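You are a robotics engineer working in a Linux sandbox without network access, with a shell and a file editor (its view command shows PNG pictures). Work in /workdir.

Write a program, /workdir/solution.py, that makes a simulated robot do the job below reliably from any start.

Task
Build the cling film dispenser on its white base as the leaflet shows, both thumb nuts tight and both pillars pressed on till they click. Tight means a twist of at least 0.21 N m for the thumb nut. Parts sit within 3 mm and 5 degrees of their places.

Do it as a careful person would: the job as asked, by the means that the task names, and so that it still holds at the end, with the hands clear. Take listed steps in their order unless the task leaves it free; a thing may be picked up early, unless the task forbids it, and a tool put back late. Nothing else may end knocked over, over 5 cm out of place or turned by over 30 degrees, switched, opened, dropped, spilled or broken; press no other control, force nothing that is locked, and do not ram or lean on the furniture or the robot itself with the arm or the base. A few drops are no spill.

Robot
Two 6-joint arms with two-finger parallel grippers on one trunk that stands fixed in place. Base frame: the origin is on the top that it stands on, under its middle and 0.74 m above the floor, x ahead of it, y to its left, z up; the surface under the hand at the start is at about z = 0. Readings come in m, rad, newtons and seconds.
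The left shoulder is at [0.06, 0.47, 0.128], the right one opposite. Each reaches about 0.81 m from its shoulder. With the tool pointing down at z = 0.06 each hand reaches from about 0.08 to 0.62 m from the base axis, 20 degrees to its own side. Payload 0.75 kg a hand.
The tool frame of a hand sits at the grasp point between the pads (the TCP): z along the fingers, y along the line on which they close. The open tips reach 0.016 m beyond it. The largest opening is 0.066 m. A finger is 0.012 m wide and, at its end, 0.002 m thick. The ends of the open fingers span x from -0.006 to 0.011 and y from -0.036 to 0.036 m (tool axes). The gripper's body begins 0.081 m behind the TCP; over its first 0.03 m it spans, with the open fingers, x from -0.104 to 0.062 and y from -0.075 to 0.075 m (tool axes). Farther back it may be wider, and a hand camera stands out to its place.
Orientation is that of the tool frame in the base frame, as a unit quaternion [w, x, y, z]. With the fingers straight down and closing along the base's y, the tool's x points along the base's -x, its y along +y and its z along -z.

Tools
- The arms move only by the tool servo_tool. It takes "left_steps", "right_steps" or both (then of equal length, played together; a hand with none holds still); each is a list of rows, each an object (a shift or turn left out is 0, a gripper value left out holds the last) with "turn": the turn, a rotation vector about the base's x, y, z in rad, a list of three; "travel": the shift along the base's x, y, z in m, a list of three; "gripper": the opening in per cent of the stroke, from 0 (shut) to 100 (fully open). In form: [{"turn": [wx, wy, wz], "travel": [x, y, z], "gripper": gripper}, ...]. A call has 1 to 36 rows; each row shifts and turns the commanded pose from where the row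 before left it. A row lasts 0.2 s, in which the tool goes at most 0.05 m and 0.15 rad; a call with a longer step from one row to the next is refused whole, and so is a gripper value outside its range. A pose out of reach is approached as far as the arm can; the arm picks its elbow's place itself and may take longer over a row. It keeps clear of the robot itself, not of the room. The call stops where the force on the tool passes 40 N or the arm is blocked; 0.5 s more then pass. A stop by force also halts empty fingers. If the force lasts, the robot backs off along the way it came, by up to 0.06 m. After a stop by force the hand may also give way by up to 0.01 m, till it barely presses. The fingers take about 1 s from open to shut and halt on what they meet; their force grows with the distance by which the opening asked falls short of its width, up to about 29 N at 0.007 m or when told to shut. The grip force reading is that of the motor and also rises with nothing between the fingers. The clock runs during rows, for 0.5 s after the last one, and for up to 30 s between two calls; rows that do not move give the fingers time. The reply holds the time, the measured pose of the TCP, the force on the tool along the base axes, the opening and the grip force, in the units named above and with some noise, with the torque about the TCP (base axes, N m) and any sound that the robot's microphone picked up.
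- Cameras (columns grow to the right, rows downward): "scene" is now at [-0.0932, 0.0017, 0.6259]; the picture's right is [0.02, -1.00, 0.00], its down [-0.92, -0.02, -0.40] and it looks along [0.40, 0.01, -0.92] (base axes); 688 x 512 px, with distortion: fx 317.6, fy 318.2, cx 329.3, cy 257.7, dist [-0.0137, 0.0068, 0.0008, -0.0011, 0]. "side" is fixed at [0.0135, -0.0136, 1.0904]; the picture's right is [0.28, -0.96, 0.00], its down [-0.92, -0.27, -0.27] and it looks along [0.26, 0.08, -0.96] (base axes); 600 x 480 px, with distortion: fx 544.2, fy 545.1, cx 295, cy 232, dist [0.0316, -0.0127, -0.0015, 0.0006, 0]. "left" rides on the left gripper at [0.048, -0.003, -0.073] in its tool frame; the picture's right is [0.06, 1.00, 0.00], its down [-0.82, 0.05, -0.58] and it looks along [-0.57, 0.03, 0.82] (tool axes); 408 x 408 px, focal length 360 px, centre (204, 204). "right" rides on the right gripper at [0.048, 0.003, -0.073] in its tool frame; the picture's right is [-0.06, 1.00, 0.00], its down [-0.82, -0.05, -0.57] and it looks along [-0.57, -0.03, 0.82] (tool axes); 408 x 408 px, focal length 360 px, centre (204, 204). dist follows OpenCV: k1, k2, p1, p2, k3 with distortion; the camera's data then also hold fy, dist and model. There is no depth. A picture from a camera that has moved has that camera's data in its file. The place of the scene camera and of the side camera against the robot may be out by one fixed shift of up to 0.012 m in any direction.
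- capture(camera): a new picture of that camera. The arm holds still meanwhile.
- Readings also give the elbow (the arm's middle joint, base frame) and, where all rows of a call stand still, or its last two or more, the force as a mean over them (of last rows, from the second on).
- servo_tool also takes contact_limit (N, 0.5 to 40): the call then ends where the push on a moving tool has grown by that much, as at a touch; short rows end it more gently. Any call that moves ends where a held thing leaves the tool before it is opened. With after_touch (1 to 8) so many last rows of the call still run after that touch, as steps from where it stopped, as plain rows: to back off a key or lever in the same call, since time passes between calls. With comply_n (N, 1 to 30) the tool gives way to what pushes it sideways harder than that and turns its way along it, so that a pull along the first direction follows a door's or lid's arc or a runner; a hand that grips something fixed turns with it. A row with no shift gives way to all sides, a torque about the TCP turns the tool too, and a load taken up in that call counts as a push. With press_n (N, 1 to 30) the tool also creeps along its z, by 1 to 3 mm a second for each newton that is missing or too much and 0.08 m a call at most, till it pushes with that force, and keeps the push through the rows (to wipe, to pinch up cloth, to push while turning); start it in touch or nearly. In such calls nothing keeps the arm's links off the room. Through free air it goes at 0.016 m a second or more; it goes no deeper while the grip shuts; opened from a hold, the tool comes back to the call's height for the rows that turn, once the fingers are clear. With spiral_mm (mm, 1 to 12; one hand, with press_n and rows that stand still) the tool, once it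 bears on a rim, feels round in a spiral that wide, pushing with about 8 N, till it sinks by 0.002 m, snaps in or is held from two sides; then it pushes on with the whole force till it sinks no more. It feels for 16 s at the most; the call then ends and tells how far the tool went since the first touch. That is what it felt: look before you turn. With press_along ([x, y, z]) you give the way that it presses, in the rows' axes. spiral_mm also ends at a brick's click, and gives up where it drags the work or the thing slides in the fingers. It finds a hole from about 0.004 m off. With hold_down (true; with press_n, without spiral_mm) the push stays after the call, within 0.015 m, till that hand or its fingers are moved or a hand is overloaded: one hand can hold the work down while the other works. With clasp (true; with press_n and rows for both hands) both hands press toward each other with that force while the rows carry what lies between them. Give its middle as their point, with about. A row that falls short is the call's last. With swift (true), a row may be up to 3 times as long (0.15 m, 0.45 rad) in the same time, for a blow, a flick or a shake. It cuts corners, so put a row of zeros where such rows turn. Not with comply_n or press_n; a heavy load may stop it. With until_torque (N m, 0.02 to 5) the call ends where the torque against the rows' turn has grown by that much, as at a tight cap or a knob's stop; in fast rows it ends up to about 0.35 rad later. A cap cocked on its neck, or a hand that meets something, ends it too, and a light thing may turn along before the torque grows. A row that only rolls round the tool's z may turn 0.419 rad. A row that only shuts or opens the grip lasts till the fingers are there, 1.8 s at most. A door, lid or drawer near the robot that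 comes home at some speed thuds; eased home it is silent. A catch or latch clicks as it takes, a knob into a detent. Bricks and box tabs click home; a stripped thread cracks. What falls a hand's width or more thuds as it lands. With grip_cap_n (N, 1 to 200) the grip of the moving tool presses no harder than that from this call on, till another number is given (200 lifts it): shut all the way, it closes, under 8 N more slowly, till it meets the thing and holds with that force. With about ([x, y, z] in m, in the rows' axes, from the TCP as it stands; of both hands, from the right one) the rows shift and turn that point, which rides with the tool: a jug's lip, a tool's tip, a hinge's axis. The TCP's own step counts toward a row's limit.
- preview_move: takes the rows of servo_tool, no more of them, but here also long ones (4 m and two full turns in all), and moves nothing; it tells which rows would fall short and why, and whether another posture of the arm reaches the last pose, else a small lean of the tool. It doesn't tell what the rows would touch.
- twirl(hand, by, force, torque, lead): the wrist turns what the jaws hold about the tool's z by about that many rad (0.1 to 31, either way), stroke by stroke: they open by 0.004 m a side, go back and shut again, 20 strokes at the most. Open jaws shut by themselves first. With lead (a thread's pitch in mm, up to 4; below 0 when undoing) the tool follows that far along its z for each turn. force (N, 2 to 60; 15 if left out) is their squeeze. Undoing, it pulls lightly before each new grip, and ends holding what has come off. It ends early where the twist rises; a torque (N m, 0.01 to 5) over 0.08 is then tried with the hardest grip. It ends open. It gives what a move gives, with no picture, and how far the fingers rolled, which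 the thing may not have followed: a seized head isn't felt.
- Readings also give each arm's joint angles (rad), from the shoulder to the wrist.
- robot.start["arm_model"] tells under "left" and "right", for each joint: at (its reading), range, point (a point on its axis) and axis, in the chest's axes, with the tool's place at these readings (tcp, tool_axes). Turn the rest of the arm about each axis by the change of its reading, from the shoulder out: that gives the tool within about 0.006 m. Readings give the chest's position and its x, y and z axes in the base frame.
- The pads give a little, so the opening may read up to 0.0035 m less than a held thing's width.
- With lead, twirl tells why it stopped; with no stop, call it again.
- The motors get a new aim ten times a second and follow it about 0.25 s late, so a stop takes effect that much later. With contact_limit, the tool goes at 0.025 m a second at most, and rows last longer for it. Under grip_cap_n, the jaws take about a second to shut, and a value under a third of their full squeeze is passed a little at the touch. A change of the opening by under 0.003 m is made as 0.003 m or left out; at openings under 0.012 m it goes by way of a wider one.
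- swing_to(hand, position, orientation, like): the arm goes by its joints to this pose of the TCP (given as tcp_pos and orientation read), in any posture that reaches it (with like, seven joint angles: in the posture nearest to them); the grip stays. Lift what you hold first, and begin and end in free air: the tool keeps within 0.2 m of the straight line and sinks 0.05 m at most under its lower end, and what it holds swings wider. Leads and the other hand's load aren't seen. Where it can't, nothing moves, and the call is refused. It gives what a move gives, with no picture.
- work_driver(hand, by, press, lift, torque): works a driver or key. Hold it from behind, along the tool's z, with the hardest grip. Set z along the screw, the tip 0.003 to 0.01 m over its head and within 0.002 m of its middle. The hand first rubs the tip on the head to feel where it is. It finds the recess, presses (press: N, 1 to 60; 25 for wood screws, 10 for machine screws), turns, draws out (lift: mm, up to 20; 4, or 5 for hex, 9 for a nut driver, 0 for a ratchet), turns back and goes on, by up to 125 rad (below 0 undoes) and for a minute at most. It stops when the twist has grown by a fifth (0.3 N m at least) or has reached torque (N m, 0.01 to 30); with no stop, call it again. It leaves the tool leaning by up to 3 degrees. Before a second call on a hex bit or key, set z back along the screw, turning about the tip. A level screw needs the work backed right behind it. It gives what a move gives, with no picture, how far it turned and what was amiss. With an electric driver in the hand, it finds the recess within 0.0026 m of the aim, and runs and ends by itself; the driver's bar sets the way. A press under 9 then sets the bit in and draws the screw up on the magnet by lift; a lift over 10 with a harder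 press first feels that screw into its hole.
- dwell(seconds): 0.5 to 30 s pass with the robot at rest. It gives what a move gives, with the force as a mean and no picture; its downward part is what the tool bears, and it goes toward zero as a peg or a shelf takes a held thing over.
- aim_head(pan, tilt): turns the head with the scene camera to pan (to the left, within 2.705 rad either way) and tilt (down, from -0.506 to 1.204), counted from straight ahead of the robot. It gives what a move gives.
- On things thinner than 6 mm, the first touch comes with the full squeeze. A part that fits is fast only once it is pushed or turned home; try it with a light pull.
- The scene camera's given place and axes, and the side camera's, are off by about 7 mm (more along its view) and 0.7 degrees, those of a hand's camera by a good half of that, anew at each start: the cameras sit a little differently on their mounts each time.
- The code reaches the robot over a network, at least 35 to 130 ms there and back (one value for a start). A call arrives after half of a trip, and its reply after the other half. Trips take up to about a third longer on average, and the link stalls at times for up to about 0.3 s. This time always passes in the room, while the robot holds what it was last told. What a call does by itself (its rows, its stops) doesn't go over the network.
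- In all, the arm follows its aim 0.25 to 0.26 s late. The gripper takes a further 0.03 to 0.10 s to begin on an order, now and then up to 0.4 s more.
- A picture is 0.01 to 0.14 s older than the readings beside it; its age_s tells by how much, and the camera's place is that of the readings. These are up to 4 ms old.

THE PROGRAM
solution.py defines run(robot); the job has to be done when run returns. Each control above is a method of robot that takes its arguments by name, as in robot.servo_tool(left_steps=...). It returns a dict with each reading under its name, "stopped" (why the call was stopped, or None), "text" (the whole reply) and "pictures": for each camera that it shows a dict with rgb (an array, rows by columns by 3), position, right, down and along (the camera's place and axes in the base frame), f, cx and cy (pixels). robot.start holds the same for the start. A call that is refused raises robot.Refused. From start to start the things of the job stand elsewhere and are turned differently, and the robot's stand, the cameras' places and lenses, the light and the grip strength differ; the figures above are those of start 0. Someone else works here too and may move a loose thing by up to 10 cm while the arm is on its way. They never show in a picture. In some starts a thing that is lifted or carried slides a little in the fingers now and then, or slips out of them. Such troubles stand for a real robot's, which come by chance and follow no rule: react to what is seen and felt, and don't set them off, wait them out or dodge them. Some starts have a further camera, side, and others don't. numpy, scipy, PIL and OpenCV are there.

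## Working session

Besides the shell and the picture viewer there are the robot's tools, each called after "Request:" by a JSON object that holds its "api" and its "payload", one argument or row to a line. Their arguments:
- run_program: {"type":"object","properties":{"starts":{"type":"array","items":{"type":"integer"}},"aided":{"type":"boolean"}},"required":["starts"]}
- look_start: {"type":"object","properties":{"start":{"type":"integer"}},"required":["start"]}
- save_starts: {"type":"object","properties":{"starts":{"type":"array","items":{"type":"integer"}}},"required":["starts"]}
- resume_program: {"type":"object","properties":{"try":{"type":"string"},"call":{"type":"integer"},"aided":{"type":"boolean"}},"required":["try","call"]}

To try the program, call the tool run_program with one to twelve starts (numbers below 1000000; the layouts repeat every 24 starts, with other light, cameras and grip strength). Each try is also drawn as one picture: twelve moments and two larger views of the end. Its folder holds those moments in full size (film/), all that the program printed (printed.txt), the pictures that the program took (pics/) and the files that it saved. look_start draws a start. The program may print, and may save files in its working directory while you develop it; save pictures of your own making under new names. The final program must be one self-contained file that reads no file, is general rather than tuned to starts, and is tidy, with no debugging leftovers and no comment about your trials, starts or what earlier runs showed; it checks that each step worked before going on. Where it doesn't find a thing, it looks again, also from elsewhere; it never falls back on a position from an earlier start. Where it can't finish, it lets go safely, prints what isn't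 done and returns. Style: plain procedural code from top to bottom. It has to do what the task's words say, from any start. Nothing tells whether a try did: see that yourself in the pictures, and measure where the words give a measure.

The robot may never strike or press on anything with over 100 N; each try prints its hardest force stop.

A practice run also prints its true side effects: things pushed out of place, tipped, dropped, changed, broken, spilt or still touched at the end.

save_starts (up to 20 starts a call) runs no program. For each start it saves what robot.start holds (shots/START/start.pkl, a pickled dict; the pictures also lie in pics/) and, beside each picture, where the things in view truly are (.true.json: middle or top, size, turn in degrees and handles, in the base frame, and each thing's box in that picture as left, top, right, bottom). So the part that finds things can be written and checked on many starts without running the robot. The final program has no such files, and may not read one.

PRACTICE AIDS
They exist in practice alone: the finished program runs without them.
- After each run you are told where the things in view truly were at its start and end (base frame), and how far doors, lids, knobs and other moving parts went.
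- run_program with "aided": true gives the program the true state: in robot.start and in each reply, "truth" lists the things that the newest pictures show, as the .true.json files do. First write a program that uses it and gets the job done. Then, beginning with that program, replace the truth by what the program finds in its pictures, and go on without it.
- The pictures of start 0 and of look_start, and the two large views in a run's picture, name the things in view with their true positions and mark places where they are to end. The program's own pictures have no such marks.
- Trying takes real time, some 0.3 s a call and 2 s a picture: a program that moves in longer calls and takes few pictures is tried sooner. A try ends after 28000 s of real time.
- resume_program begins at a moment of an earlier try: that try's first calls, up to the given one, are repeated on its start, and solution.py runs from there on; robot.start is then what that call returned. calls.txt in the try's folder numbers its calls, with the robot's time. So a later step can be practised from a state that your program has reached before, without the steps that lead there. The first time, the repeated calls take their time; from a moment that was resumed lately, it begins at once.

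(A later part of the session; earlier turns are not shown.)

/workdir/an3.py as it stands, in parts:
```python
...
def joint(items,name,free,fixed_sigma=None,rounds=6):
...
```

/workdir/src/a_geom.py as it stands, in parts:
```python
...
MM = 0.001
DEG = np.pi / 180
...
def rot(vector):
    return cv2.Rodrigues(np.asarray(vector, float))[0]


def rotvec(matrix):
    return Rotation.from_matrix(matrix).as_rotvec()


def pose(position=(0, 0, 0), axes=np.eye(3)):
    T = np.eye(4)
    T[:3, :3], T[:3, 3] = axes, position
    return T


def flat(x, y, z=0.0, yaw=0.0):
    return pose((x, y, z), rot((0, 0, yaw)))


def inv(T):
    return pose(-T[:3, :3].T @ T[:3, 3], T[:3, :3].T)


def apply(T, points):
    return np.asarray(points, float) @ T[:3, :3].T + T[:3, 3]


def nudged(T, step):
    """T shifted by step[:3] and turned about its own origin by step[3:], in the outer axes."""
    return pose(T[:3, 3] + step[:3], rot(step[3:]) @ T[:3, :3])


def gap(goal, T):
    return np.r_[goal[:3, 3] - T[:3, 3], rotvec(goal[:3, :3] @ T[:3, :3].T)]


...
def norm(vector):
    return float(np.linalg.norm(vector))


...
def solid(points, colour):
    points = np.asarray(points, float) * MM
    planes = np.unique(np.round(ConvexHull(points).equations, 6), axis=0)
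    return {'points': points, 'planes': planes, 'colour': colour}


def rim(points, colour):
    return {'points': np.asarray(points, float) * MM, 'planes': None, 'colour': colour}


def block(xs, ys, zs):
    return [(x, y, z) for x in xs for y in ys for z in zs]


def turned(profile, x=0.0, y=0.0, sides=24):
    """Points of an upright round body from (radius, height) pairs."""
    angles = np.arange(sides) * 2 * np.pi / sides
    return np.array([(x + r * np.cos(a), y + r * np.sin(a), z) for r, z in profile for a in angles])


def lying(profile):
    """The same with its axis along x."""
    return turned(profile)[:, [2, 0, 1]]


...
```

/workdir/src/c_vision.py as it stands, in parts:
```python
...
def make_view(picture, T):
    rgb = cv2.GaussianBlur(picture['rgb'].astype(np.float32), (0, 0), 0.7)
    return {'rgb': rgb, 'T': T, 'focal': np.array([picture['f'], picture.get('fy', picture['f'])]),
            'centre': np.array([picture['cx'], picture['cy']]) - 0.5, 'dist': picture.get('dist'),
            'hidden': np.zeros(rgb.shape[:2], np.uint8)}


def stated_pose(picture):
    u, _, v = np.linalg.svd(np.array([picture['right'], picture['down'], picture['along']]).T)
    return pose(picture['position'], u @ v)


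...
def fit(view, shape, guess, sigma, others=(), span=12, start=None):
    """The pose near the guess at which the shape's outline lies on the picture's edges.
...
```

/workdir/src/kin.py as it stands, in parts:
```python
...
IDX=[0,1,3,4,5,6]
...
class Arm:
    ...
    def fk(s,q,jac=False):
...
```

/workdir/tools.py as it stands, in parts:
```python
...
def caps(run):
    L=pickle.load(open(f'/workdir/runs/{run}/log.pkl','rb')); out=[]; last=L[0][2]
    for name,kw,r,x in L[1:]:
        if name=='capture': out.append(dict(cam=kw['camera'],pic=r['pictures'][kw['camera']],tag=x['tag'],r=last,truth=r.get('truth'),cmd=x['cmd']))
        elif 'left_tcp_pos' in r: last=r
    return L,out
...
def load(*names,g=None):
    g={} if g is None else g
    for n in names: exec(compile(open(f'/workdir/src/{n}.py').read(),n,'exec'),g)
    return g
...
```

View /workdir/v/a.png

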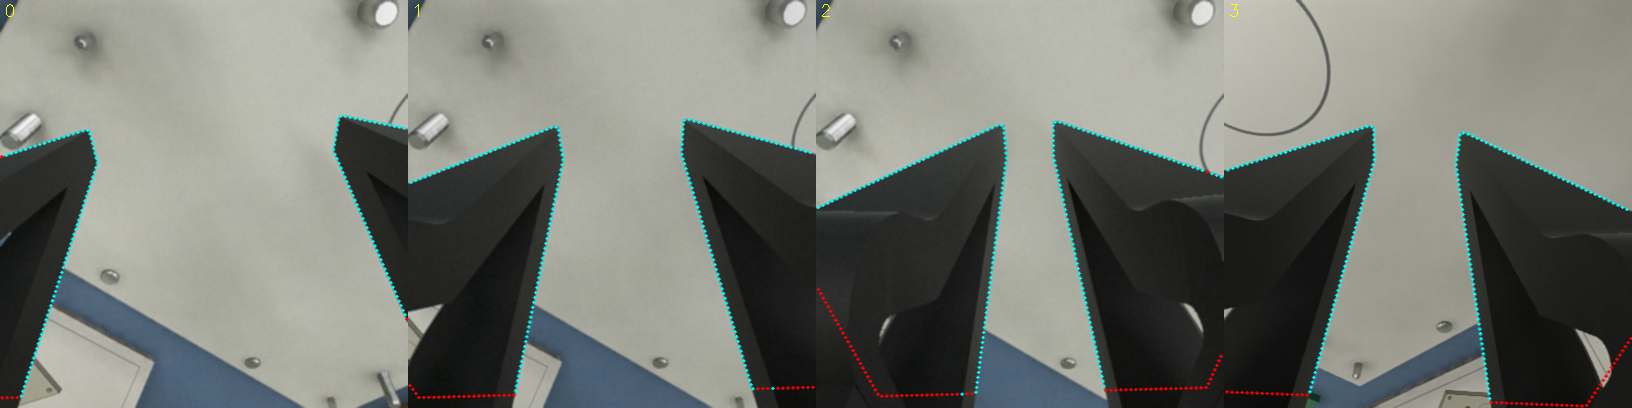

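```bash
cd /workdir; cat > an7.py <<'EOF'
from tools import *
V=load('a_geom','c_vision'); globals().update(V)
np.set_printoptions(linewidth=200,suppress=True,precision=2)
from kin import quatR,Arm,IDX
L,C=caps('005_start0')
for h in ('right','left'):
    a=Arm(L[0][2],h); X=[]
    for c in C:
        if c['cam']==h:
            p,R=a.fk(np.array(c['r'][h+'_joint angles'])[IDX]); M=inv(pose(c['r'][h+'_tcp_pos'],R))@stated_pose(c['pic']); X.append(np.r_[M[:3,3]*1000,np.degrees(rotvec(M[:3,:3]))])
    print(h,np.mean(X,0),np.std(X,0))
F={'a': 4.95, 't': 1.64, 'y0': 0.08, 'b': 17.2, 'b2': 24.41, 'y1': -2.27, 'y1b': 5.51, 'y2': 24.14}
def fingers(F,w):
    out=[]
    for s in (-1,1):
        pts=[(x,F['y0']+y,16) for x in (-F['a'],F['a']) for y in (0,F['t'])]+[(F['b'],F['y1'],-40),(F['b'],F['y2'],-40),(-F['b2'],F['y1b'],-40),(-F['b2'],F['y2'],-40)]
        out.append(solid([(x+5,s*(y+w*500),z) for x,y,z in pts],'dark'))
    return out
for h in ('right','left'):
    X=[];Y=[]
    for i in range(24):
        st=pickle.load(open(f'shots/{i}/start.pkl','rb')); m=st['arm_model'][h]
        Tt=pose(st[h+'_tcp_pos'],np.array(m['tool_axes']).T); M=inv(Tt)@stated_pose(st['pictures'][h]); Y.append(np.r_[M[:3,3]*1000,np.degrees(rotvec(M[:3,:3]))])
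        v=make_view(st['pictures'][h],M)
        T,q,_=fit(v,fingers(F,st[h+'_width']),np.eye(4),[.003]*3+[.006]*3,span=30)
        g=gap(T,np.eye(4)); X.append(np.r_[g[:3]*1000,np.degrees(g[3:]),q])
    X=np.array(X); print(h,'stated',np.mean(Y,0),np.std(Y,0)); print('true-stated',X.mean(0),X.std(0),np.median(X,0)); print(X[:,0]); print(X[:,6])
EOF
python3 an7.py
```

```text
right [ 47.82   1.88 -73.31 -26.85 -28.58  90.24] [0.16 0.21 0.18 0.05 0.06 0.05]
left [ 48.87  -2.18 -72.   -28.1  -26.48  83.66] [0.12 0.15 0.14 0.04 0.06 0.05]
right stated [ 47.8    1.92 -73.23 -26.85 -28.52  90.21] [0.38 0.13 0.51 0.05 0.06 0.06]
true-stated [-0.94 -1.43 -1.16 -0.06  0.27 -0.03  0.89] [3.01 1.84 3.24 0.25 0.25 0.26 0.11] [-1.14 -1.56 -1.97 -0.1   0.35 -0.1   0.94]
[ 0.34  1.88  1.94 -5.07  1.28  3.32 -2.31 -1.24  1.47  1.7  -1.31 -2.09 -2.21 -4.22  3.07  1.44 -8.57 -1.05 -5.55 -3.05  1.62 -1.38  1.77 -4.3 ]
[0.87 0.96 0.93 0.9  0.96 0.97 0.77 0.64 0.95 0.92 0.84 0.91 0.98 0.97 0.97 0.52 0.77 0.94 0.78 0.97 0.96 0.99 0.88 0.97]
left stated [ 48.83  -2.22 -71.97 -28.06 -26.43  83.63] [0.16 0.18 0.17 0.04 0.06 0.06]
true-stated [-0.11  0.54  0.76  0.03  0.31  0.23  0.95] [3.65 2.35 3.74 0.18 0.18 0.22 0.08] [-0.48  1.05  0.81  0.08  0.27  0.25  0.96]
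[-0.35  5.44 -0.79  3.37 -5.01  0.9  -1.    2.32  5.12  7.74  3.98  1.11 -1.81 -5.64  0.83 -2.12 -2.93 -3.38 -6.78 -2.25  1.24 -0.61 -4.74  2.74]
[0.96 0.98 0.99 0.97 0.99 0.96 0.97 0.99 0.98 0.58 0.95 0.93 0.98 0.92 0.93 0.97 0.95 0.92 0.92 0.96 1.   0.99 0.95 0.96]
```

```bash
cd /workdir
cat > src/b_shapes.py <<'EOF'

# The base's frame: middle of its top face, x away from the robot, y to the left. Sizes in mm.
STUD, PEG, WALL_Y = (56.5, 138.0), (-67.1, 68.0), 90.0
SLOTS = {'roller': 21.1, 'rod': 53.1}


def base_shape():
    shape = [solid(block((-123.5, 123.5), (-164, 164), (-10.3, 0)), 'pale'),
             rim(turned([(31.05, 0)], PEG[0], sides=48), 'line')]
    for s in (-1, 1):
        for x, y in ((110.5, 60.15), (-107.5, 148.1)):
            shape.append(solid(turned([(5.7, 0), (5.7, 0.8), (3.4, 2)], x, s * y), 'grey'))
        for x in (STUD[0] - 45, STUD[0] + 45):
            shape.append(solid(turned([(2.9, 0), (2.9, 8.4), (1.5, 11)], x, s * STUD[1]), 'grey'))
        shape.append(solid(turned([(3.9, 0), (3.9, 20.4), (3.1, 21.2)], STUD[0], s * STUD[1]), 'grey'))
        shape.append(solid(turned([(4.9, 0), (4.9, 11.3), (3.5, 13.7)], PEG[0], s * PEG[1]), 'grey'))
    return shape


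def bracket_shape():
    """Origin under the middle of the wall, x along the wall, y toward the foot."""
    shape = [solid(block((-60, 60), (-3, 63), (0, 6)), 'green'), solid(block((-66, 66), (-3, 3), (0, 63)), 'green')]
    cuts = [-66, -57.9, -48.3, -25.9, -16.3, 16.3, 25.9, 48.3, 57.9, 66]
    for a, b in zip(cuts[::2], cuts[1::2]):
        top = block((a + 2 * (a > -60), b - 2 * (b < 60)), (-3, 3), (78,))
        shape.append(solid(block((a, b), (-3, 3), (58, 74.5)) + top, 'green'))
    return shape + [rim(turned([(r, 6)], x, 45), 'hole') for x, r in ((-45, 3.5), (0, 4.55), (45, 3.5))]


def ring_shape():
    """Origin in the middle of the underside, x through the ears."""
    shape = []
    for k in range(24):
        angles = (k + np.array([-0.05, 0.5, 1.05])) * np.pi / 12
        shape.append(solid([(r * np.cos(a), r * np.sin(a), z) for r in (40, 50) for a in angles for z in (0, 8)], 'green'))
    for s in (-1, 1):
        shape += [solid(block((45 * s, 81 * s), (-13, 13), (0, 8)), 'green'), rim(turned([(4.7, 8)], PEG[1] * s), 'hole')]
    return shape


def finger_shape(width):
    tip = [(x, y, 16) for x in (-0.4, 9.5) for y in (0.1, 1.7)]
    root = [(22.6, -2.4, -44), (22.6, 25.7, -44), (-21.3, 5.9, -44), (-21.3, 25.7, -44)]
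    return [solid([(x, s * (y + width / 2 / MM), z) for x, y, z in tip + root], 'dark') for s in (-1, 1)]


AXLE = solid(lying([(4, -104), (4, 104)]), 'steel')
SHAPES = {
    'base': base_shape(),
    'bracket': bracket_shape(),
    'ring': ring_shape(),
    'nut': [solid(turned([(14.6, 5), (14.6, 18), (14, 19)]), 'black'), solid(turned([(9, 0), (9, 6)]), 'black'),
            rim(turned([(4.15, 19)]), 'hole')],
    'pillar': [solid(turned([(10, 0), (10, 45)]), 'orange'), solid(turned([(4, 44), (4, 55), (2.2, 58)]), 'orange')],
    'rod': [solid(lying([(6.5, -88.5), (6.5, 88.5)]), 'red'), AXLE],
    'roller': [solid(lying([(12, -83), (12, 83)]), 'white'), AXLE]
    + [solid(lying([(14, 83 * s), (17, 86.3 * s), (17, 88 * s)]), 'white') for s in (-1, 1)],
    'film': [solid(lying([(30, -80), (30, 80)]), 'pale')],
}

EOF
cat > src/d_arm.py <<'EOF'

# ---------------------------------------------------------------- arm model

JOINTS = [0, 1, 3, 4, 5, 6]
SAG = np.array([0, 3.0, 1.5, 0, 0, 0]) * 1e-3
FRICTION = np.array([3.0, 8.0, 5.0, 3.0, 3.0, 3.0]) * 1e-3
LOAD_FRICTION = np.array([0, 1.0, 1.0, 0, 0, 0]) * 1e-3


def quaternion_axes(q):
    return Rotation.from_quat([q[1], q[2], q[3], q[0]]).as_matrix()


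def make_arm(robot, side):
    start = robot.start
    model = start['arm_model'][side]
    axes = np.array(model['axis'])[JOINTS]
    u, _, v = np.linalg.svd(np.array(model['tool_axes']).T)
    tool = pose(np.add(model['tcp'], start['chest position']), u @ v)
    arm = {'robot': robot, 'side': side, 'at': np.array(model['at'])[JOINTS], 'tool': tool,
           'axes': axes / np.linalg.norm(axes, axis=1)[:, None], 'range': np.array(model['range'])[JOINTS],
           'points': np.array(model['point'])[JOINTS] + start['chest position'],
           'trim': np.zeros(6), 'extra_friction': np.zeros(6), 'errors': np.zeros(ERROR_SIGMA.size),
           'held': None, 'sounds': ''}
    arm['stated_mount'] = inv(tool) @ stated_pose(start['pictures'][side])
    arm['mount'] = arm['stated_mount']
    arm['q'], arm['aim'], arm['width'] = arm['at'], tool, start[side + '_width']
    return arm


def chain(arm, q):
    """The tool's pose at these joint angles, its Jacobian, and gravity's torque on each joint."""
    T, axes, points = np.eye(4), np.zeros((6, 3)), np.zeros((6, 3))
    for j in range(6):
        axes[j], points[j] = T[:3, :3] @ arm['axes'][j], apply(T, arm['points'][j])
        R = rot(arm['axes'][j] * (q[j] - arm['at'][j]))
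        T = T @ pose(arm['points'][j] - R @ arm['points'][j], R)
    T = T @ arm['tool']
    masses = np.triu(np.tile([0.0, 0.9, 0.9, 0.4, 0.8, 0.0], (6, 1)))
    centres = np.vstack([points[0], (points[1] + points[2]) / 2, points[3:], points[5]])
    levers = masses @ centres - masses.sum(1)[:, None] * points
    load = 9.81 * (levers[:, 0] * axes[:, 1] - levers[:, 1] * axes[:, 0])
    return T, np.vstack([np.cross(axes, T[:3, 3] - points).T, axes.T]), load


ERROR_SIGMA = np.ones(12)


def true_tool(arm, q):
    return chain(arm, q)[0]


def solve(arm, goal, q, model=true_tool):
    """Joint angles near q that put the tool at the goal, or None."""
    for _ in range(40):
        miss = gap(goal, model(arm, q))
        if np.abs(miss).max() < 2e-5:
            inside = (q > arm['range'][:, 0] + 0.06) & (q < arm['range'][:, 1] - 0.06)
            return q if inside.all() else None
        J = chain(arm, q)[1]
        step = np.linalg.solve(J.T @ J + 1e-7 * np.eye(6), J.T @ miss)
        q = q + step / max(1.0, np.abs(step).max() / 0.3)
    return None


def read(arm, reply):
    """Takes over a reply's readings; the tool's position sharpens the coarse joint angles."""
    side = arm['side']
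    q = np.array(reply[side + '_joint angles'])[JOINTS]
    T, J, _ = chain(arm, q)
    A = np.vstack([np.eye(6) / 0.35e-3, J[:3] / 0.08e-3])
    arm['q'] = q + np.linalg.lstsq(A, np.r_[np.zeros(6), (reply[side + '_tcp_pos'] - T[:3, 3]) / 0.08e-3], rcond=None)[0]
    arm['width'], arm['reply'] = reply[side + '_width'], reply
    return reply


def tool(arm):
    return true_tool(arm, arm['q'])


# ---------------------------------------------------------------- motion

def aim_for(arm, q, way):
    """The pose to command so that the soft joints get to q, each moving the given way (-1, 0 or 1)."""
    load = chain(arm, q)[2]
    friction = FRICTION + LOAD_FRICTION * np.abs(load) + arm['extra_friction']
    return chain(arm, q - SAG * load + arm['trim'] + way * friction)[0]


def play(arm, aims, gripper=None, **options):
    """Commands these poses, one row each."""
    rows, last = [], arm['aim']
    for aim in aims:
        step = gap(aim, last)
        parts = int(max(norm(step[:3]) / 0.045, norm(step[3:]) / 0.14)) + 1
        rows += [{'travel': list(step[:3] / parts), 'turn': list(step[3:] / parts)} for _ in range(parts)]
        last = aim
    if gripper is not None:
        rows[0]['gripper'] = float(np.clip(gripper, 0, 100))
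    for first in range(0, len(rows), 36):
        reply = read(arm, arm['robot'].servo_tool(**{arm['side'] + '_steps': rows[first:first + 36]}, **options))
        if reply['stopped']:
            arm['aim'] = chain(arm, arm['q'])[0]
            return False
    arm['aim'] = last
    return True


def follow(arm, path, gripper=None, learn=True):
    """Runs along a path of joint angles, then slackens the joints so that they stay put."""
    path = np.array([arm['q'], *path])
    steps = np.diff(path, axis=0)
    ways = np.sign(steps) * (np.abs(steps) > 2e-4)
    aims = [aim_for(arm, q, way) for q, way in zip(path[1:], ways)]
    before = arm['q']
    done = play(arm, aims + aims[-1:] + [aim_for(arm, path[-1], 0)], gripper)
    LOG.append(('follow', arm['side'], path[0], path[-1], arm['q'], ways[-1], arm['trim'].copy(), arm['extra_friction'].copy(), len(steps)))  # DEV
    if done and learn:
        short = np.clip(path[-1] - arm['q'], -0.02, 0.02) * np.abs(ways[-1])
        if len(steps) > 2:
            arm['trim'] += 0.7 * short
        else:
            short *= np.where(np.abs(arm['q'] - before) < 0.3 * np.abs(path[-1] - before), 1.5, 1.0)
            arm['trim'] += 0.35 * short
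            arm['extra_friction'] = np.clip(arm['extra_friction'] + 0.3 * short * ways[-1], -0.6 * FRICTION, FRICTION)
    return done


def line(arm, goal, q, speed):
    """Joint angles along a straight line from q to the goal, with a soft start and stop; None if out of reach."""
    start = true_tool(arm, q)
    step = gap(goal, start)
    rows = int(max(norm(step[:3]) / (0.2 * speed), norm(step[3:]) / 0.09) * 1.4) + 3
    path = []
    for share in (1 - np.cos(np.pi * np.arange(1, rows + 1) / (rows + 0.6))) / (1 - np.cos(np.pi * rows / (rows + 0.6))):
        q = solve(arm, nudged(start, step * share), q)
        if q is None:
            return None
        path.append(q)
    return path


def move(arm, goal, speed=0.14, gripper=None, learn=True):
    path = line(arm, goal, arm['q'], speed)
    return path is not None and follow(arm, path, gripper, learn)


def settle(arm, goal, side=0.5 * MM, height=1.2 * MM, angle=0.6 * DEG, point=(0, 0, 0), tries=9):
    """Pulses single joints till a point of the tool is that near its goal."""
    tolerance = np.array([side, side, height, angle, angle, angle])
    for _ in range(tries):
        here = tool(arm) @ pose(point)
        miss = gap(goal @ pose(point), here) / tolerance
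        if max(norm(miss[:2]), abs(miss[2]), norm(miss[3:])) < 1:
            return True
        J = chain(arm, arm['q'])[1]
        J[:3] += np.cross(J[3:].T, here[:3, :3] @ point).T
        J /= tolerance[:, None]
        scatter = np.linalg.norm(J, axis=0) * np.array([0.6, 1.5, 2.5, 2.5, 2.5, 2.5]) * 1e-3
        options = []
        for used in np.array(list(np.ndindex(*[2] * 6)))[1:]:
            A = J * used
            step = np.linalg.solve(A.T @ A + 400 * np.eye(6), A.T @ miss)
            options.append((norm(miss - J @ step) ** 2 + 0.5 * norm(scatter * used) ** 2, tuple(step)))
        if not follow(arm, [arm['q'] + min(options)[1]]):
            return False
    return False


def swing(arm, goal):
    """Goes by the joints to a pose in free air; this also makes the commanded pose known."""
    x, y, z, w = Rotation.from_matrix(goal[:3, :3]).as_quat()
    read(arm, arm['robot'].swing_to(hand=arm['side'], position=list(goal[:3, 3]), orientation=[w, x, y, z]))
    arm['aim'] = goal


def pointing(position, yaw=0.0, lean=(0, 0, 0)):
    """The tool pointing down with its camera looking toward yaw, then leaned by a rotation vector."""
    return pose(position, rot(lean) @ rot((0, 0, yaw)) @ np.diag([-1.0, 1.0, -1.0]))

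EOF
cat > src/devlog.py <<'EOF'
import pickle
LOG = []
CALLS = []
class Spy:
    def __init__(s, robot): s.r = robot; s.start = robot.start; s.Refused = robot.Refused; CALLS.append(('start', {}, robot.start))
    def __getattr__(s, name):
        def f(**kw):
            r = getattr(s.r, name)(**kw); CALLS.append((name, kw, r)); return r
        return f
def dump(): pickle.dump((CALLS, LOG), open('log.pkl', 'wb'))
EOF
cat > src/exp.py <<'EOF'

def run(robot):
    robot = Spy(robot)
    np.set_printoptions(linewidth=200, suppress=True, precision=1)
    rng = np.random.default_rng(int(robot.start['left_tcp_pos'][0] * 1e4))
    arms = {s: make_arm(robot, s) for s in ('left', 'right')}
    for s, sg in (('left', 1), ('right', -1)):
        swing(arms[s], pointing((0.3, 0.47 * sg, 0.25)))
    robot.capture(camera='scene')
    pic = CALLS[-1][2]['pictures']['scene']
    v = make_view(pic, stated_pose(pic))
    best = max((fit(v, SHAPES['base'], flat(0.31, y, 0.01), [.02, .02, .003, .005, .005, .1], span=14)[:2] for y in np.arange(-.08, .14, .03)), key=lambda t: t[1])
    B = best[0]; print(B[:3, 3] * 1000, best[1]); LOG.append(('base', B))
    for s, sg in (('left', 1), ('right', -1)):
        a = arms[s]; n = 0
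        move(a, pointing((0.3, 0.3 * sg, 0.2), -sg * 0.7))
        while n < 26:
            t = apply(B, [[(0.056, 0.138 * sg, 0), (-0.067, 0.068 * sg, 0), (-0.067, 0, 0), (0.03, 0.06 * sg, 0)][rng.integers(4)]])[0] + rng.normal(size=3) * [.015, .015, 0]
            yaw = -sg * rng.uniform(-60, 130) * DEG
            T = pointing((0, 0, 0), yaw, np.r_[rng.normal(size=2) * 0.2, 0])
            cam = T @ a['mount']
            T[:3, 3] = t - cam[:3, 2] * rng.uniform(0.17, 0.32) - cam[:3, 3]
            if T[2, 3] < 0.085 or T[1, 3] * sg > 0.3 or T[0, 3] > 0.4 or T[0, 3] < 0.16: continue
            path = line(a, T, a['q'], 0.14)
            if path is None or min(q[2] for q in path) < 0.3 or abs(rotvec(T[:3, :3] @ tool(a)[:3, :3].T)[2]) > 2: continue
            n += 1
            follow(a, path); e = gap(T, tool(a)); k = len(CALLS)
            ok = settle(a, T)
            print(s, e[:3] * 1000, e[3:] / DEG, ok, len(CALLS) - k, gap(T, tool(a))[:3] * 1000, a['trim'] * 1000, a['extra_friction'] * 1000)
            robot.capture(camera=s); LOG.append(('pic', s, len(CALLS) - 1, a['q']))
            if n in (5, 15):
                for i in range(4):
                    settle(a, nudged(T, rng.normal(size=6) * [.003, .003, .003, .01, .01, .01]))
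                    robot.capture(camera=s); LOG.append(('pic', s, len(CALLS) - 1, a['q']))
        move(a, pointing((0.3, 0.3 * sg, 0.2), -sg * 0.7))
        move(a, pointing((0.3, 0.47 * sg, 0.25)))
    dump()
EOF
cat src/devlog.py src/a_geom.py src/b_shapes.py src/c_vision.py src/d_arm.py src/exp.py > solution.py
```

```text
(no output)
```

Request:
{"api": "run_program", "payload": {
  "starts": [0,1,2]
}}

```text
start 0: the program ran to its end; ended at 556 s after 374 calls; force stops 0; side effects: none; picture: runs/009_start0/film.png
truly, at the start (base frame, m): side bracket middle [0.371, -0.148, 0.039], turned 87.0 degrees; side bracket middle [0.374, -0.319, 0.039], turned -124.0 degrees; cup ring middle [0.195, -0.322, 0.018], turned -72.0 degrees; roller middle [0.328, 0.403, 0.026], turned -89.0 degrees; guide rod middle [0.273, 0.402, 0.026], turned -89.0 degrees; roller middle [0.39, 0.404, 0.026], turned -89.0 degrees; guide rod middle [0.445, 0.404, 0.026], turned -89.0 degrees; narrow film roll middle [0.518, 0.405, 0.037], turned -89.0 degrees; thumb nut middle [0.067, -0.061, 0.01], turned -98.0 degrees; pillar middle [0.255, -0.105, 0.029], turned -73.0 degrees; thumb nut middle [0.072, -0.112, 0.01], turned -83.0 degrees; pillar middle [0.314, -0.227, 0.029], turned -95.0 degrees; roller rack middle [0.401, 0.404, 0.016], turned -89.0 degrees; leaflet middle [0.568, -0.097, 0.133], turned -91.0 degrees; ring stand middle [0.195, -0.322, 0.007], turned -72.0 degrees
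truly, at the end (base frame, m): side bracket middle [0.371, -0.148, 0.039], turned 87.0 degrees; side bracket middle [0.374, -0.319, 0.039], turned -124.0 degrees; cup ring middle [0.195, -0.322, 0.018], turned -72.0 degrees; roller middle [0.328, 0.403, 0.026], turned -89.0 degrees; guide rod middle [0.273, 0.402, 0.026], turned -89.0 degrees; roller middle [0.39, 0.404, 0.026], turned -89.0 degrees; guide rod middle [0.445, 0.404, 0.026], turned -89.0 degrees; narrow film roll middle [0.518, 0.405, 0.037], turned -89.0 degrees; thumb nut middle [0.067, -0.061, 0.01], turned -98.0 degrees; pillar middle [0.255, -0.105, 0.029], turned -73.0 degrees; thumb nut middle [0.072, -0.112, 0.01], turned -83.0 degrees; pillar middle [0.314, -0.227, 0.029], turned -95.0 degrees; roller rack middle [0.401, 0.404, 0.016], turned -89.0 degrees; ring stand middle [0.195, -0.322, 0.007], turned -72.0 degrees
.1 -0.2] True 2 [-0.4 -0.  -0.4] [-0.7  9.4 -4.6 -4.8  0.1  1.2] [ 0.9 -0.8  1.2  1.8  1.8  0.7]
right [ 0.7 -1.4 -2.4] [-0.3 -0.2  0.1] True 8 [-0.3 -0.3 -0.7] [-0.3  9.8  4.  -5.2 -6.5  0.3] [ 0.9 -1.3  0.6  3.   3.  -0.5]
right [-1.9 -0.7  0.4] [-0.2  0.1  0.1] False 9 [-0.3  0.2  0.2] [-2.   8.2  6.7 -2.2 -3.3 -4.9] [ 1.4 -1.7  0.6  3.   0.  -0.9]
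right [ 0.1  2.1 -0.1] [ 0.   0.  -0.3] True 2 [ 0.4  0.1 -0.1] [-1.6 12.9  0.  -0.3 -1.  -0.2] [ 1.4 -2.3 -1.7  3.  -0.2 -1.4]
right [-0.5 -0.  -3.5] [0.1 0.1 0.2] False 9 [-1.8  0.3  0.3] [  0.4  -2.6  13.6   0.1 -18.6  -3.6] [-0.4 -4.8  1.3  3.  -1.8 -0.2]
right [ 0.9  1.  -0.6] [-0.6  0.4 -0.4] True 4 [-0.3  0.4  0.2] [-1.3  8.9  4.   1.6 -3.4 -0.6] [ 1.3 -2.4  0.2  3.   2.  -0.1]
right [ 0.3 -1.2 -0.4] [-0.3 -0.2  0.1] True 3 [0.4 0.  0.4] [-2.3  8.1  5.8 -2.7 -2.  -1. ] [ 0.9 -2.1  0.2  3.   1.8  1.2]
right [ 1.   0.8 -0.4] [ 0.   0.1 -0.2] True 4 [ 0.1 -0.2  0.1] [-1.3 10.1  1.8 -1.6 -0.6 -1. ] [ 1.  -2.3  0.2  3.   2.3  0.8]
right [-0.1 -0.3  0.4] [-0.   0.1 -0.3] True 0 [-0.1 -0.3  0.4] [-1.9  9.8  1.3 -0.1  1.2  2.1] [ 1.  -2.3  0.2  3.   2.3  0.8]
right [-2.6  0.7 -3.2] [-0.3  0.5  0.2] True 6 [-0.2 -0.2 -0.6] [-0.7  9.3  0.5  0.9 -2.  -1.3] [ 0.7 -3.  -2.3  1.8 -1.2 -1.8]
right [ 1.2 -1.3 -2.2] [-0.5  0.2 -0.1] False 9 [ 1.1  1.7 -6.5] [-0.9  0.9 12.7  0.3  2.4 -4.4] [1.8 1.2 3.  1.8 0.3 0.2]
right [3.  3.8 1.1] [ 0.4 -0.3 -0.1] True 4 [-0.5  0.1 -0. ] [-1.8  6.3  3.6  0.4  2.  -2. ] [1.4 0.1 1.2 1.8 1.8 1.6]
right [-0.2  0.3 -0.8] [ 0.3 -0.1 -0.1] True 0 [-0.2  0.3 -0.8] [-1.8  4.   9.1  1.5  2.  -1. ] [1.4 0.1 1.2 1.8 1.8 1.6]
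right [1.  2.5 2.1] [ 0.5 -0.4  0.1] False 9 [0.2 0.5 0. ] [-1.8  3.6  4.9 -1.1 -6.6 -2.2] [ 0.6 -2.9  1.2  1.8  1.6  0.1]
right [0.3 0.8 1.6] [ 0.2  0.1 -0. ] True 2 [-0.   0.3  0.3] [-2.7  3.8  1.8  1.8 -3.9 -2.4] [ 0.5 -3.9  1.2  1.8 -0.6  1.2]
right [-1.9  0.1 -1.6] [-0.4  0.2  0.4] True 4 [ 0.  -0.3  0.3] [-2.4  4.3  2.7  0.  -3.4 -1.8] [ 1.9 -3.2  1.2  1.8 -0.2 -1.8]
right [ 0.2 -1.1 -2.5] [-0.5 -0.  -0.1] True 5 [-0.1  0.1  0.6] [-1.7  6.8  5.7 -3.  -3.6 -0.5] [ 0.1 -2.4  1.2  1.8 -0.6 -1.8]
right [-0.5  0.5  1.2] [ 0.3 -0.  -0.3] True 4 [-0.1  0.2 -0.1] [-0.9  3.   6.1 -1.2 -5.1  1.8] [ 0.6 -1.1  1.2  1.8  0.  -1.8]
right [-0.   1.4 -0.9] [-0.1  0.   0.1] True 4 [-0.  -0.2  0.3] [-0.6  5.9  1.7 -1.9 -3.2  0.3] [ 1.1 -1.5  1.2  2.3  0.4 -0.7]
right [-1.8 -0.2 -2.8] [0.  0.4 0.1] True 6 [ 0.4 -0.3 -0.6] [-3.1  5.2  7.8  2.3 -8.  -2.6] [ 0.2 -0.9  0.6  2.3  0.7 -1. ]

start 1: the program ran to its end; ended at 606 s after 400 calls; force stops 0; side effects: none; picture: runs/009_start1/film.png
truly, at the start (base frame, m): side bracket middle [0.361, -0.277, 0.039], turned 85.0 degrees; side bracket middle [0.419, -0.382, 0.039], turned -95.0 degrees; cup ring middle [0.241, -0.492, 0.018], turned -113.0 degrees; roller middle [0.154, 0.248, 0.026], turned -87.0 degrees; guide rod middle [0.099, 0.245, 0.026], turned -87.0 degrees; roller middle [0.215, 0.252, 0.026], turned -87.0 degrees; guide rod middle [0.27, 0.255, 0.026], turned -87.0 degrees; narrow film roll middle [0.343, 0.259, 0.037], turned -87.0 degrees; thumb nut middle [0.194, -0.267, 0.01], turned -99.0 degrees; pillar middle [0.244, -0.28, 0.029], turned -93.0 degrees; thumb nut middle [0.127, -0.287, 0.01], turned -88.0 degrees; pillar middle [0.245, -0.363, 0.029], turned -83.0 degrees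; roller rack middle [0.226, 0.252, 0.016], turned -87.0 degrees; leaflet middle [0.573, -0.075, 0.133], turned -86.0 degrees; ring stand middle [0.241, -0.492, 0.007], turned -113.0 degrees
truly, at the end (base frame, m): side bracket middle [0.361, -0.277, 0.039], turned 85.0 degrees; side bracket middle [0.419, -0.382, 0.039], turned -95.0 degrees; cup ring middle [0.241, -0.492, 0.018], turned -113.0 degrees; roller middle [0.154, 0.248, 0.026], turned -87.0 degrees; guide rod middle [0.099, 0.245, 0.026], turned -87.0 degrees; roller middle [0.215, 0.252, 0.026], turned -87.0 degrees; guide rod middle [0.27, 0.255, 0.026], turned -87.0 degrees; narrow film roll middle [0.343, 0.259, 0.037], turned -87.0 degrees; thumb nut middle [0.194, -0.267, 0.01], turned -99.0 degrees; pillar middle [0.244, -0.28, 0.029], turned -93.0 degrees; thumb nut middle [0.127, -0.287, 0.01], turned -88.0 degrees; pillar middle [0.245, -0.363, 0.029], turned -83.0 degrees; ring stand middle [0.241, -0.492, 0.007], turned -113.0 degrees; roller rack middle [0.226, 0.252, 0.016], turned -87.0 degrees
4  0.1] True 1 [-0.   0.   0.5] [-0.3  2.7  2.4  1.4 -1.  -1.5] [ 0.2 -1.4 -0.4  1.2 -1.1  3. ]
right [ 0.7  0.6 -0.8] [ 0.  -0.2 -0.1] True 7 [-0.3 -0.  -0.2] [-1.2  5.1  2.2 -1.1 -0.7 -2.8] [ 1.6 -1.3 -0.4  1.2 -0.7  3. ]
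right [-1.1 -0.7  0.8] [ 0.2  0.  -0.3] True 3 [0.2 0.4 0.2] [-0.3  2.   5.4  0.5 -1.  -0.1] [ 0.8 -1.9 -0.4  1.2  0.4  1.1]
right [ 0.6  1.5 -0.2] [-0.  -0.1  0.2] True 4 [ 0. -0.  0.] [ 1.1  4.6  0.9  0.5 -0.4 -1. ] [ 0.1 -2.7 -0.4  1.2  0.8  0.3]
right [-1.5 -0.5 -1. ] [0.1 0.2 0. ] True 3 [ 0.1  0.2 -0.2] [ 0.6  3.3  5.4  3.1 -4.  -2.7] [ 0.2 -2.9 -0.4  1.2  1.8  0.8]
right [ 0.4 -0.6 -0.1] [-0.  -0.1 -0.1] True 2 [-0.  -0.3 -0.2] [-1.7  3.   6.2  2.3 -4.8 -2.6] [ 1.4 -2.9 -0.4  1.2  1.8  0.8]
right [ 0.3 -0.9 -0.3] [-0.1 -0.3 -0.1] True 1 [ 0.3 -0.1 -0.3] [-0.7  1.4  9.3 -1.3 -6.2  0.4] [ 1.1 -2.9 -0.4  1.2  1.9  0.8]
right [0.6 1.3 0.2] [-0.1 -0.1 -0.1] False 9 [0.1 0.1 0.2] [ 4.5  4.8  5.4 -4.9 -0.8  7.4] [ 0.8 -2.9 -0.4  3.   1.2  2.8]
right [1.1 0.  0.2] [0.4 0.1 0.2] True 4 [ 0.3  0.1 -0.4] [-2.4  5.8  4.8  3.2 -1.7 -2.5] [ 0.5 -2.5 -0.4  2.6  1.5  2.3]
right [-0.   0.3 -0.1] [ 0.1 -0.  -0.2] True 0 [-0.   0.3 -0.1] [-1.2  6.6  1.7  5.6 -1.  -1.2] [ 2.4 -3.9 -2.3  2.4  0.3 -0.2]
right [ 0.1  0.6 -1.5] [-0.1  0.   0.1] True 2 [-0.  -0.4  0.6] [-1.1  7.8  1.8  4.7 -1.9 -0.9] [ 1.8 -4.1 -2.3  2.4  0.3 -0.2]
right [-0.3 -1.1 -0. ] [ 0.2 -0.1  0.1] False 9 [-0.2 -0.5 -0.5] [-1.1  3.2  6.6  3.9 -3.5 -3.8] [ 0.1 -3.7 -2.3  3.  -1.6 -1.8]
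right [0.9 0.2 0.2] [ 0.1 -0.1 -0.1] True 1 [-0.   0.3  0.2] [-2.1  4.   5.3  3.4 -4.4 -3.1] [ 0.1 -3.7 -2.3  3.  -1.1 -1.8]
right [-0.5 -0.8  0.5] [-0.2 -0.2 -0. ] True 1 [ 0.3 -0.2  0.3] [-1.2  1.3  6.5  0.3 -3.5 -1.1] [ 0.6 -3.1 -2.3  3.  -1.2 -1.8]
right [ 0.   0.5 -0.4] [-0.1  0.   0. ] True 1 [-0.2  0.4  0.5] [ 0.3  3.   5.2 -0.7 -3.2  0.2] [ 0.7 -3.3 -2.3  3.  -1.1 -1.8]
right [-0.6 -0.5 -3.1] [-0.5  0.  -0.2] True 1 [-0.2 -0.2 -0.2] [ 1.4  8.2  6.  -1.4 -1.3  4.2] [ 0.8 -2.7 -2.3  3.   0.1 -1.6]
right [0.3 1.  2.3] [ 0.4 -0.3  0.3] True 1 [-0.3 -0.3 -0.3] [ 1.9  6.7  2.8 -1.7 -0.3  2.1] [ 0.8 -3.1 -2.3  3.  -0.8 -1.8]
right [-0.6 -0.6 -1. ] [0.3 0.2 0. ] True 7 [-0.2  0.2 -0.1] [ 0.5  5.2  6.1  1.3 -1.3 -0.6] [ 0.7 -3.3 -3.   3.  -0.9 -1.7]
right [ 1.  -0.1 -0. ] [ 0.1 -0.2  0.1] True 1 [ 0.3  0.1 -0.2] [-0.8  4.9  6.1 -0.3 -4.6 -4.8] [ 1.1 -3.3 -3.   3.   0.3  0.4]
right [-0.2 -0.3  1.1] [ 0.4  0.1 -0.1] True 0 [-0.2 -0.3  1.1] [-2.2  0.1  8.6  2.8 -7.1 -6.7] [ 1.1 -3.3 -3.   3.   0.3  0.4]

start 2: the program ran to its end; ended at 564 s after 362 calls; force stops 0; side effects: none; picture: runs/009_start2/film.png
truly, at the start (base frame, m): side bracket middle [0.367, -0.219, 0.039], turned 84.0 degrees; side bracket middle [0.45, -0.358, 0.039], turned -116.0 degrees; cup ring middle [0.263, -0.381, 0.018], turned -74.0 degrees; roller middle [0.377, 0.391, 0.026], turned -107.0 degrees; guide rod middle [0.325, 0.407, 0.026], turned -107.0 degrees; roller middle [0.437, 0.374, 0.026], turned -107.0 degrees; guide rod middle [0.489, 0.358, 0.026], turned -107.0 degrees; narrow film roll middle [0.559, 0.337, 0.037], turned -107.0 degrees; thumb nut middle [0.084, -0.125, 0.01], turned -76.0 degrees; pillar middle [0.154, -0.154, 0.029], turned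 -122.0 degrees; thumb nut middle [0.181, -0.21, 0.01], turned -82.0 degrees; pillar middle [0.244, -0.234, 0.029], turned -107.0 degrees; roller rack middle [0.447, 0.37, 0.016], turned -107.0 degrees; leaflet middle [0.571, -0.043, 0.133], turned -92.0 degrees; ring stand middle [0.263, -0.381, 0.007], turned -74.0 degrees
truly, at the end (base frame, m): side bracket middle [0.367, -0.219, 0.039], turned 84.0 degrees; side bracket middle [0.45, -0.358, 0.039], turned -116.0 degrees; cup ring middle [0.263, -0.381, 0.018], turned -74.0 degrees; roller middle [0.377, 0.391, 0.026], turned -107.0 degrees; guide rod middle [0.325, 0.407, 0.026], turned -107.0 degrees; roller middle [0.437, 0.374, 0.026], turned -107.0 degrees; guide rod middle [0.489, 0.358, 0.026], turned -107.0 degrees; narrow film roll middle [0.559, 0.337, 0.037], turned -107.0 degrees; thumb nut middle [0.084, -0.125, 0.01], turned -76.0 degrees; pillar middle [0.154, -0.154, 0.029], turned -122.0 degrees; thumb nut middle [0.181, -0.21, 0.01], turned -82.0 degrees; pillar middle [0.244, -0.234, 0.029], turned -107.0 degrees; ring stand middle [0.263, -0.381, 0.007], turned -74.0 degrees; roller rack middle [0.447, 0.37, 0.016], turned -107.0 degrees
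.3 -3.   1.5  2.8] [-0.3 -3.9 -1.9 -0.1  2.  -1.1]
right [-0.5 -1.  -0.7] [-0.1 -0.1  0.2] True 1 [-0.3 -0.1  1. ] [ 1.2  7.4  4.6 -4.6 -1.8  0.8] [-0.3 -3.2 -2.4 -0.1  2.   0.2]
right [ 0.8 -0.  -0.5] [-0.   0.2 -0. ] True 1 [ 0.1  0.2 -0.5] [-0.7  8.4  4.1 -2.6 -1.7 -0.7] [-0.3 -3.2 -2.4 -0.1  2.   0.2]
right [ 0.5  1.1 -0.2] [ 0.1  0.2 -0.1] True 3 [ 0.1  0.3 -0.4] [-1.1 10.7  0.5 -0.4 -0.4 -1.5] [-0.5 -3.2 -2.4 -0.1  0.2  0.2]
right [-0.4  0.3 -1.7] [ 0.   0.  -0.1] True 7 [ 0.3 -0.2 -0.3] [-1.3  7.9  3.5  0.  -1.7 -2.6] [ 1.  -2.3 -2.4 -0.1  2.2 -0.9]
right [0.5 1.2 1.3] [-0.1  0.1 -0.1] True 1 [0.  0.2 0.2] [-1.6 10.7 -4.2  1.2  4.8 -2.7] [ 1.  -2.3 -2.4 -0.1  2.2 -0.9]
right [0.9 1.4 6.1] [ 0.8 -0.3 -0.3] False 9 [-0.7  0.4  2.2] [ -1.1  22.3 -20.6  -0.1   9.6   0.1] [ 0.4 -3.7  5.  -0.1  3.  -0.2]
right [-0.3 -1.2  0.5] [0.2 0.1 0. ] True 4 [ 0.1  0.2 -0.6] [ -2.   14.4 -14.    1.8   6.9  -1.9] [ 0.4 -1.2  4.3 -0.1  2.3 -0.2]
right [ 1.1 -0.7 -2.1] [-0.2 -0.4  0. ] True 3 [ 0.4  0.  -1.1] [-2.5 14.  -1.2 -1.8 -0.8 -0. ] [ 0.1  1.2  4.6 -0.7  2.3 -0.2]
right [-2.6 -1.4 -2. ] [-0.1  0.5  0. ] True 4 [ 0.1  0.4 -0.5] [-2.7  8.4 -4.9  1.4  5.5 -1.6] [-1.2 -1.7 -2.5 -0.7  3.  -0.4]
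right [-1.6  2.  -4.2] [-0.2  0.1 -0.3] False 9 [ 2.   0.1 -0.8] [-1.7 18.6 -8.1  1.8  3.5  1.7] [ 1.7 -4.8 -0.1 -0.3  2.7 -0.5]
right [-0.7 -1.5  4.2] [ 0.3 -0.2  0.1] True 1 [0.1 0.4 0.3] [-1.9 10.3 -8.9  1.5  6.8 -1.6] [ 1.5 -4.5 -0.1 -0.3  1.8  0.8]
right [ 0.1 -1.7 -1.8] [-0.6  0.  -0.2] True 3 [-0.5  0.1  1.2] [-1.  11.6 -7.2 -1.8  8.7  1.8] [ 0.5 -2.4 -0.1 -0.3  2.3  0.5]
right [1.6 0.9 2.1] [ 0.6  0.  -0.1] True 2 [0.2 0.2 0.3] [ -4.8   9.5  -8.1  10.    4.8 -11.1] [ 0.2 -2.  -0.1  0.6  2.9  2.1]
right [ 0.1 -0.2 -1.4] [-0.5 -0.3 -0.2] True 3 [ 0.4 -0.  -0.2] [ -3.   13.7 -10.2   3.2   6.9  -4. ] [ 0.9 -1.  -0.1  0.4  3.   3. ]
right [-1.7  0.6 -1.1] [-0.1  0.3 -0.5] True 6 [-0.1 -0.2  0.9] [-1.4 12.1 -6.1  5.9  1.3  1. ] [ 0.3 -3.4 -2.2  0.4  2.9  0.2]
right [ 1.1 -1.   0.4] [-0.4  0.1 -0. ] True 4 [-0.2 -0.2 -0. ] [ -2.9  14.9 -11.    3.2   8.1  -0.2] [ 0.5 -3.4 -2.2  0.4  2.9  1.1]
right [-0.2 -0.2  1.5] [-0.2 -0.3  0.3] True 1 [ 0.1 -0.3 -0.7] [ -0.8  12.7 -11.   -0.9   8.8   0.1] [ 0.5 -3.8 -2.2  0.4  2.9  0.1]
right [ 0.3 -0.7 -0.7] [-0.1  0.1 -0.2] True 4 [-0.1  0.3 -0.7] [-1.1 13.5 -9.4 -0.5  6.2  1.5] [-0.2 -3.2 -2.2  0.4 -1.5 -0.1]
right [-1.3 -0.2 -0.4] [ 0.   0.3 -0.1] True 1 [-0.4 -0.2  0.3] [-0.9 12.9 -7.4  3.   8.9  3.6] [-0.  -3.2 -2.2  0.4  0.3  1.1]
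```

```bash
cd /workdir; ls runs
```

```text
003_start0
004_start0
005_start0
006_start0
007_start0
008_start0
009_start0
009_start1
009_start2
```

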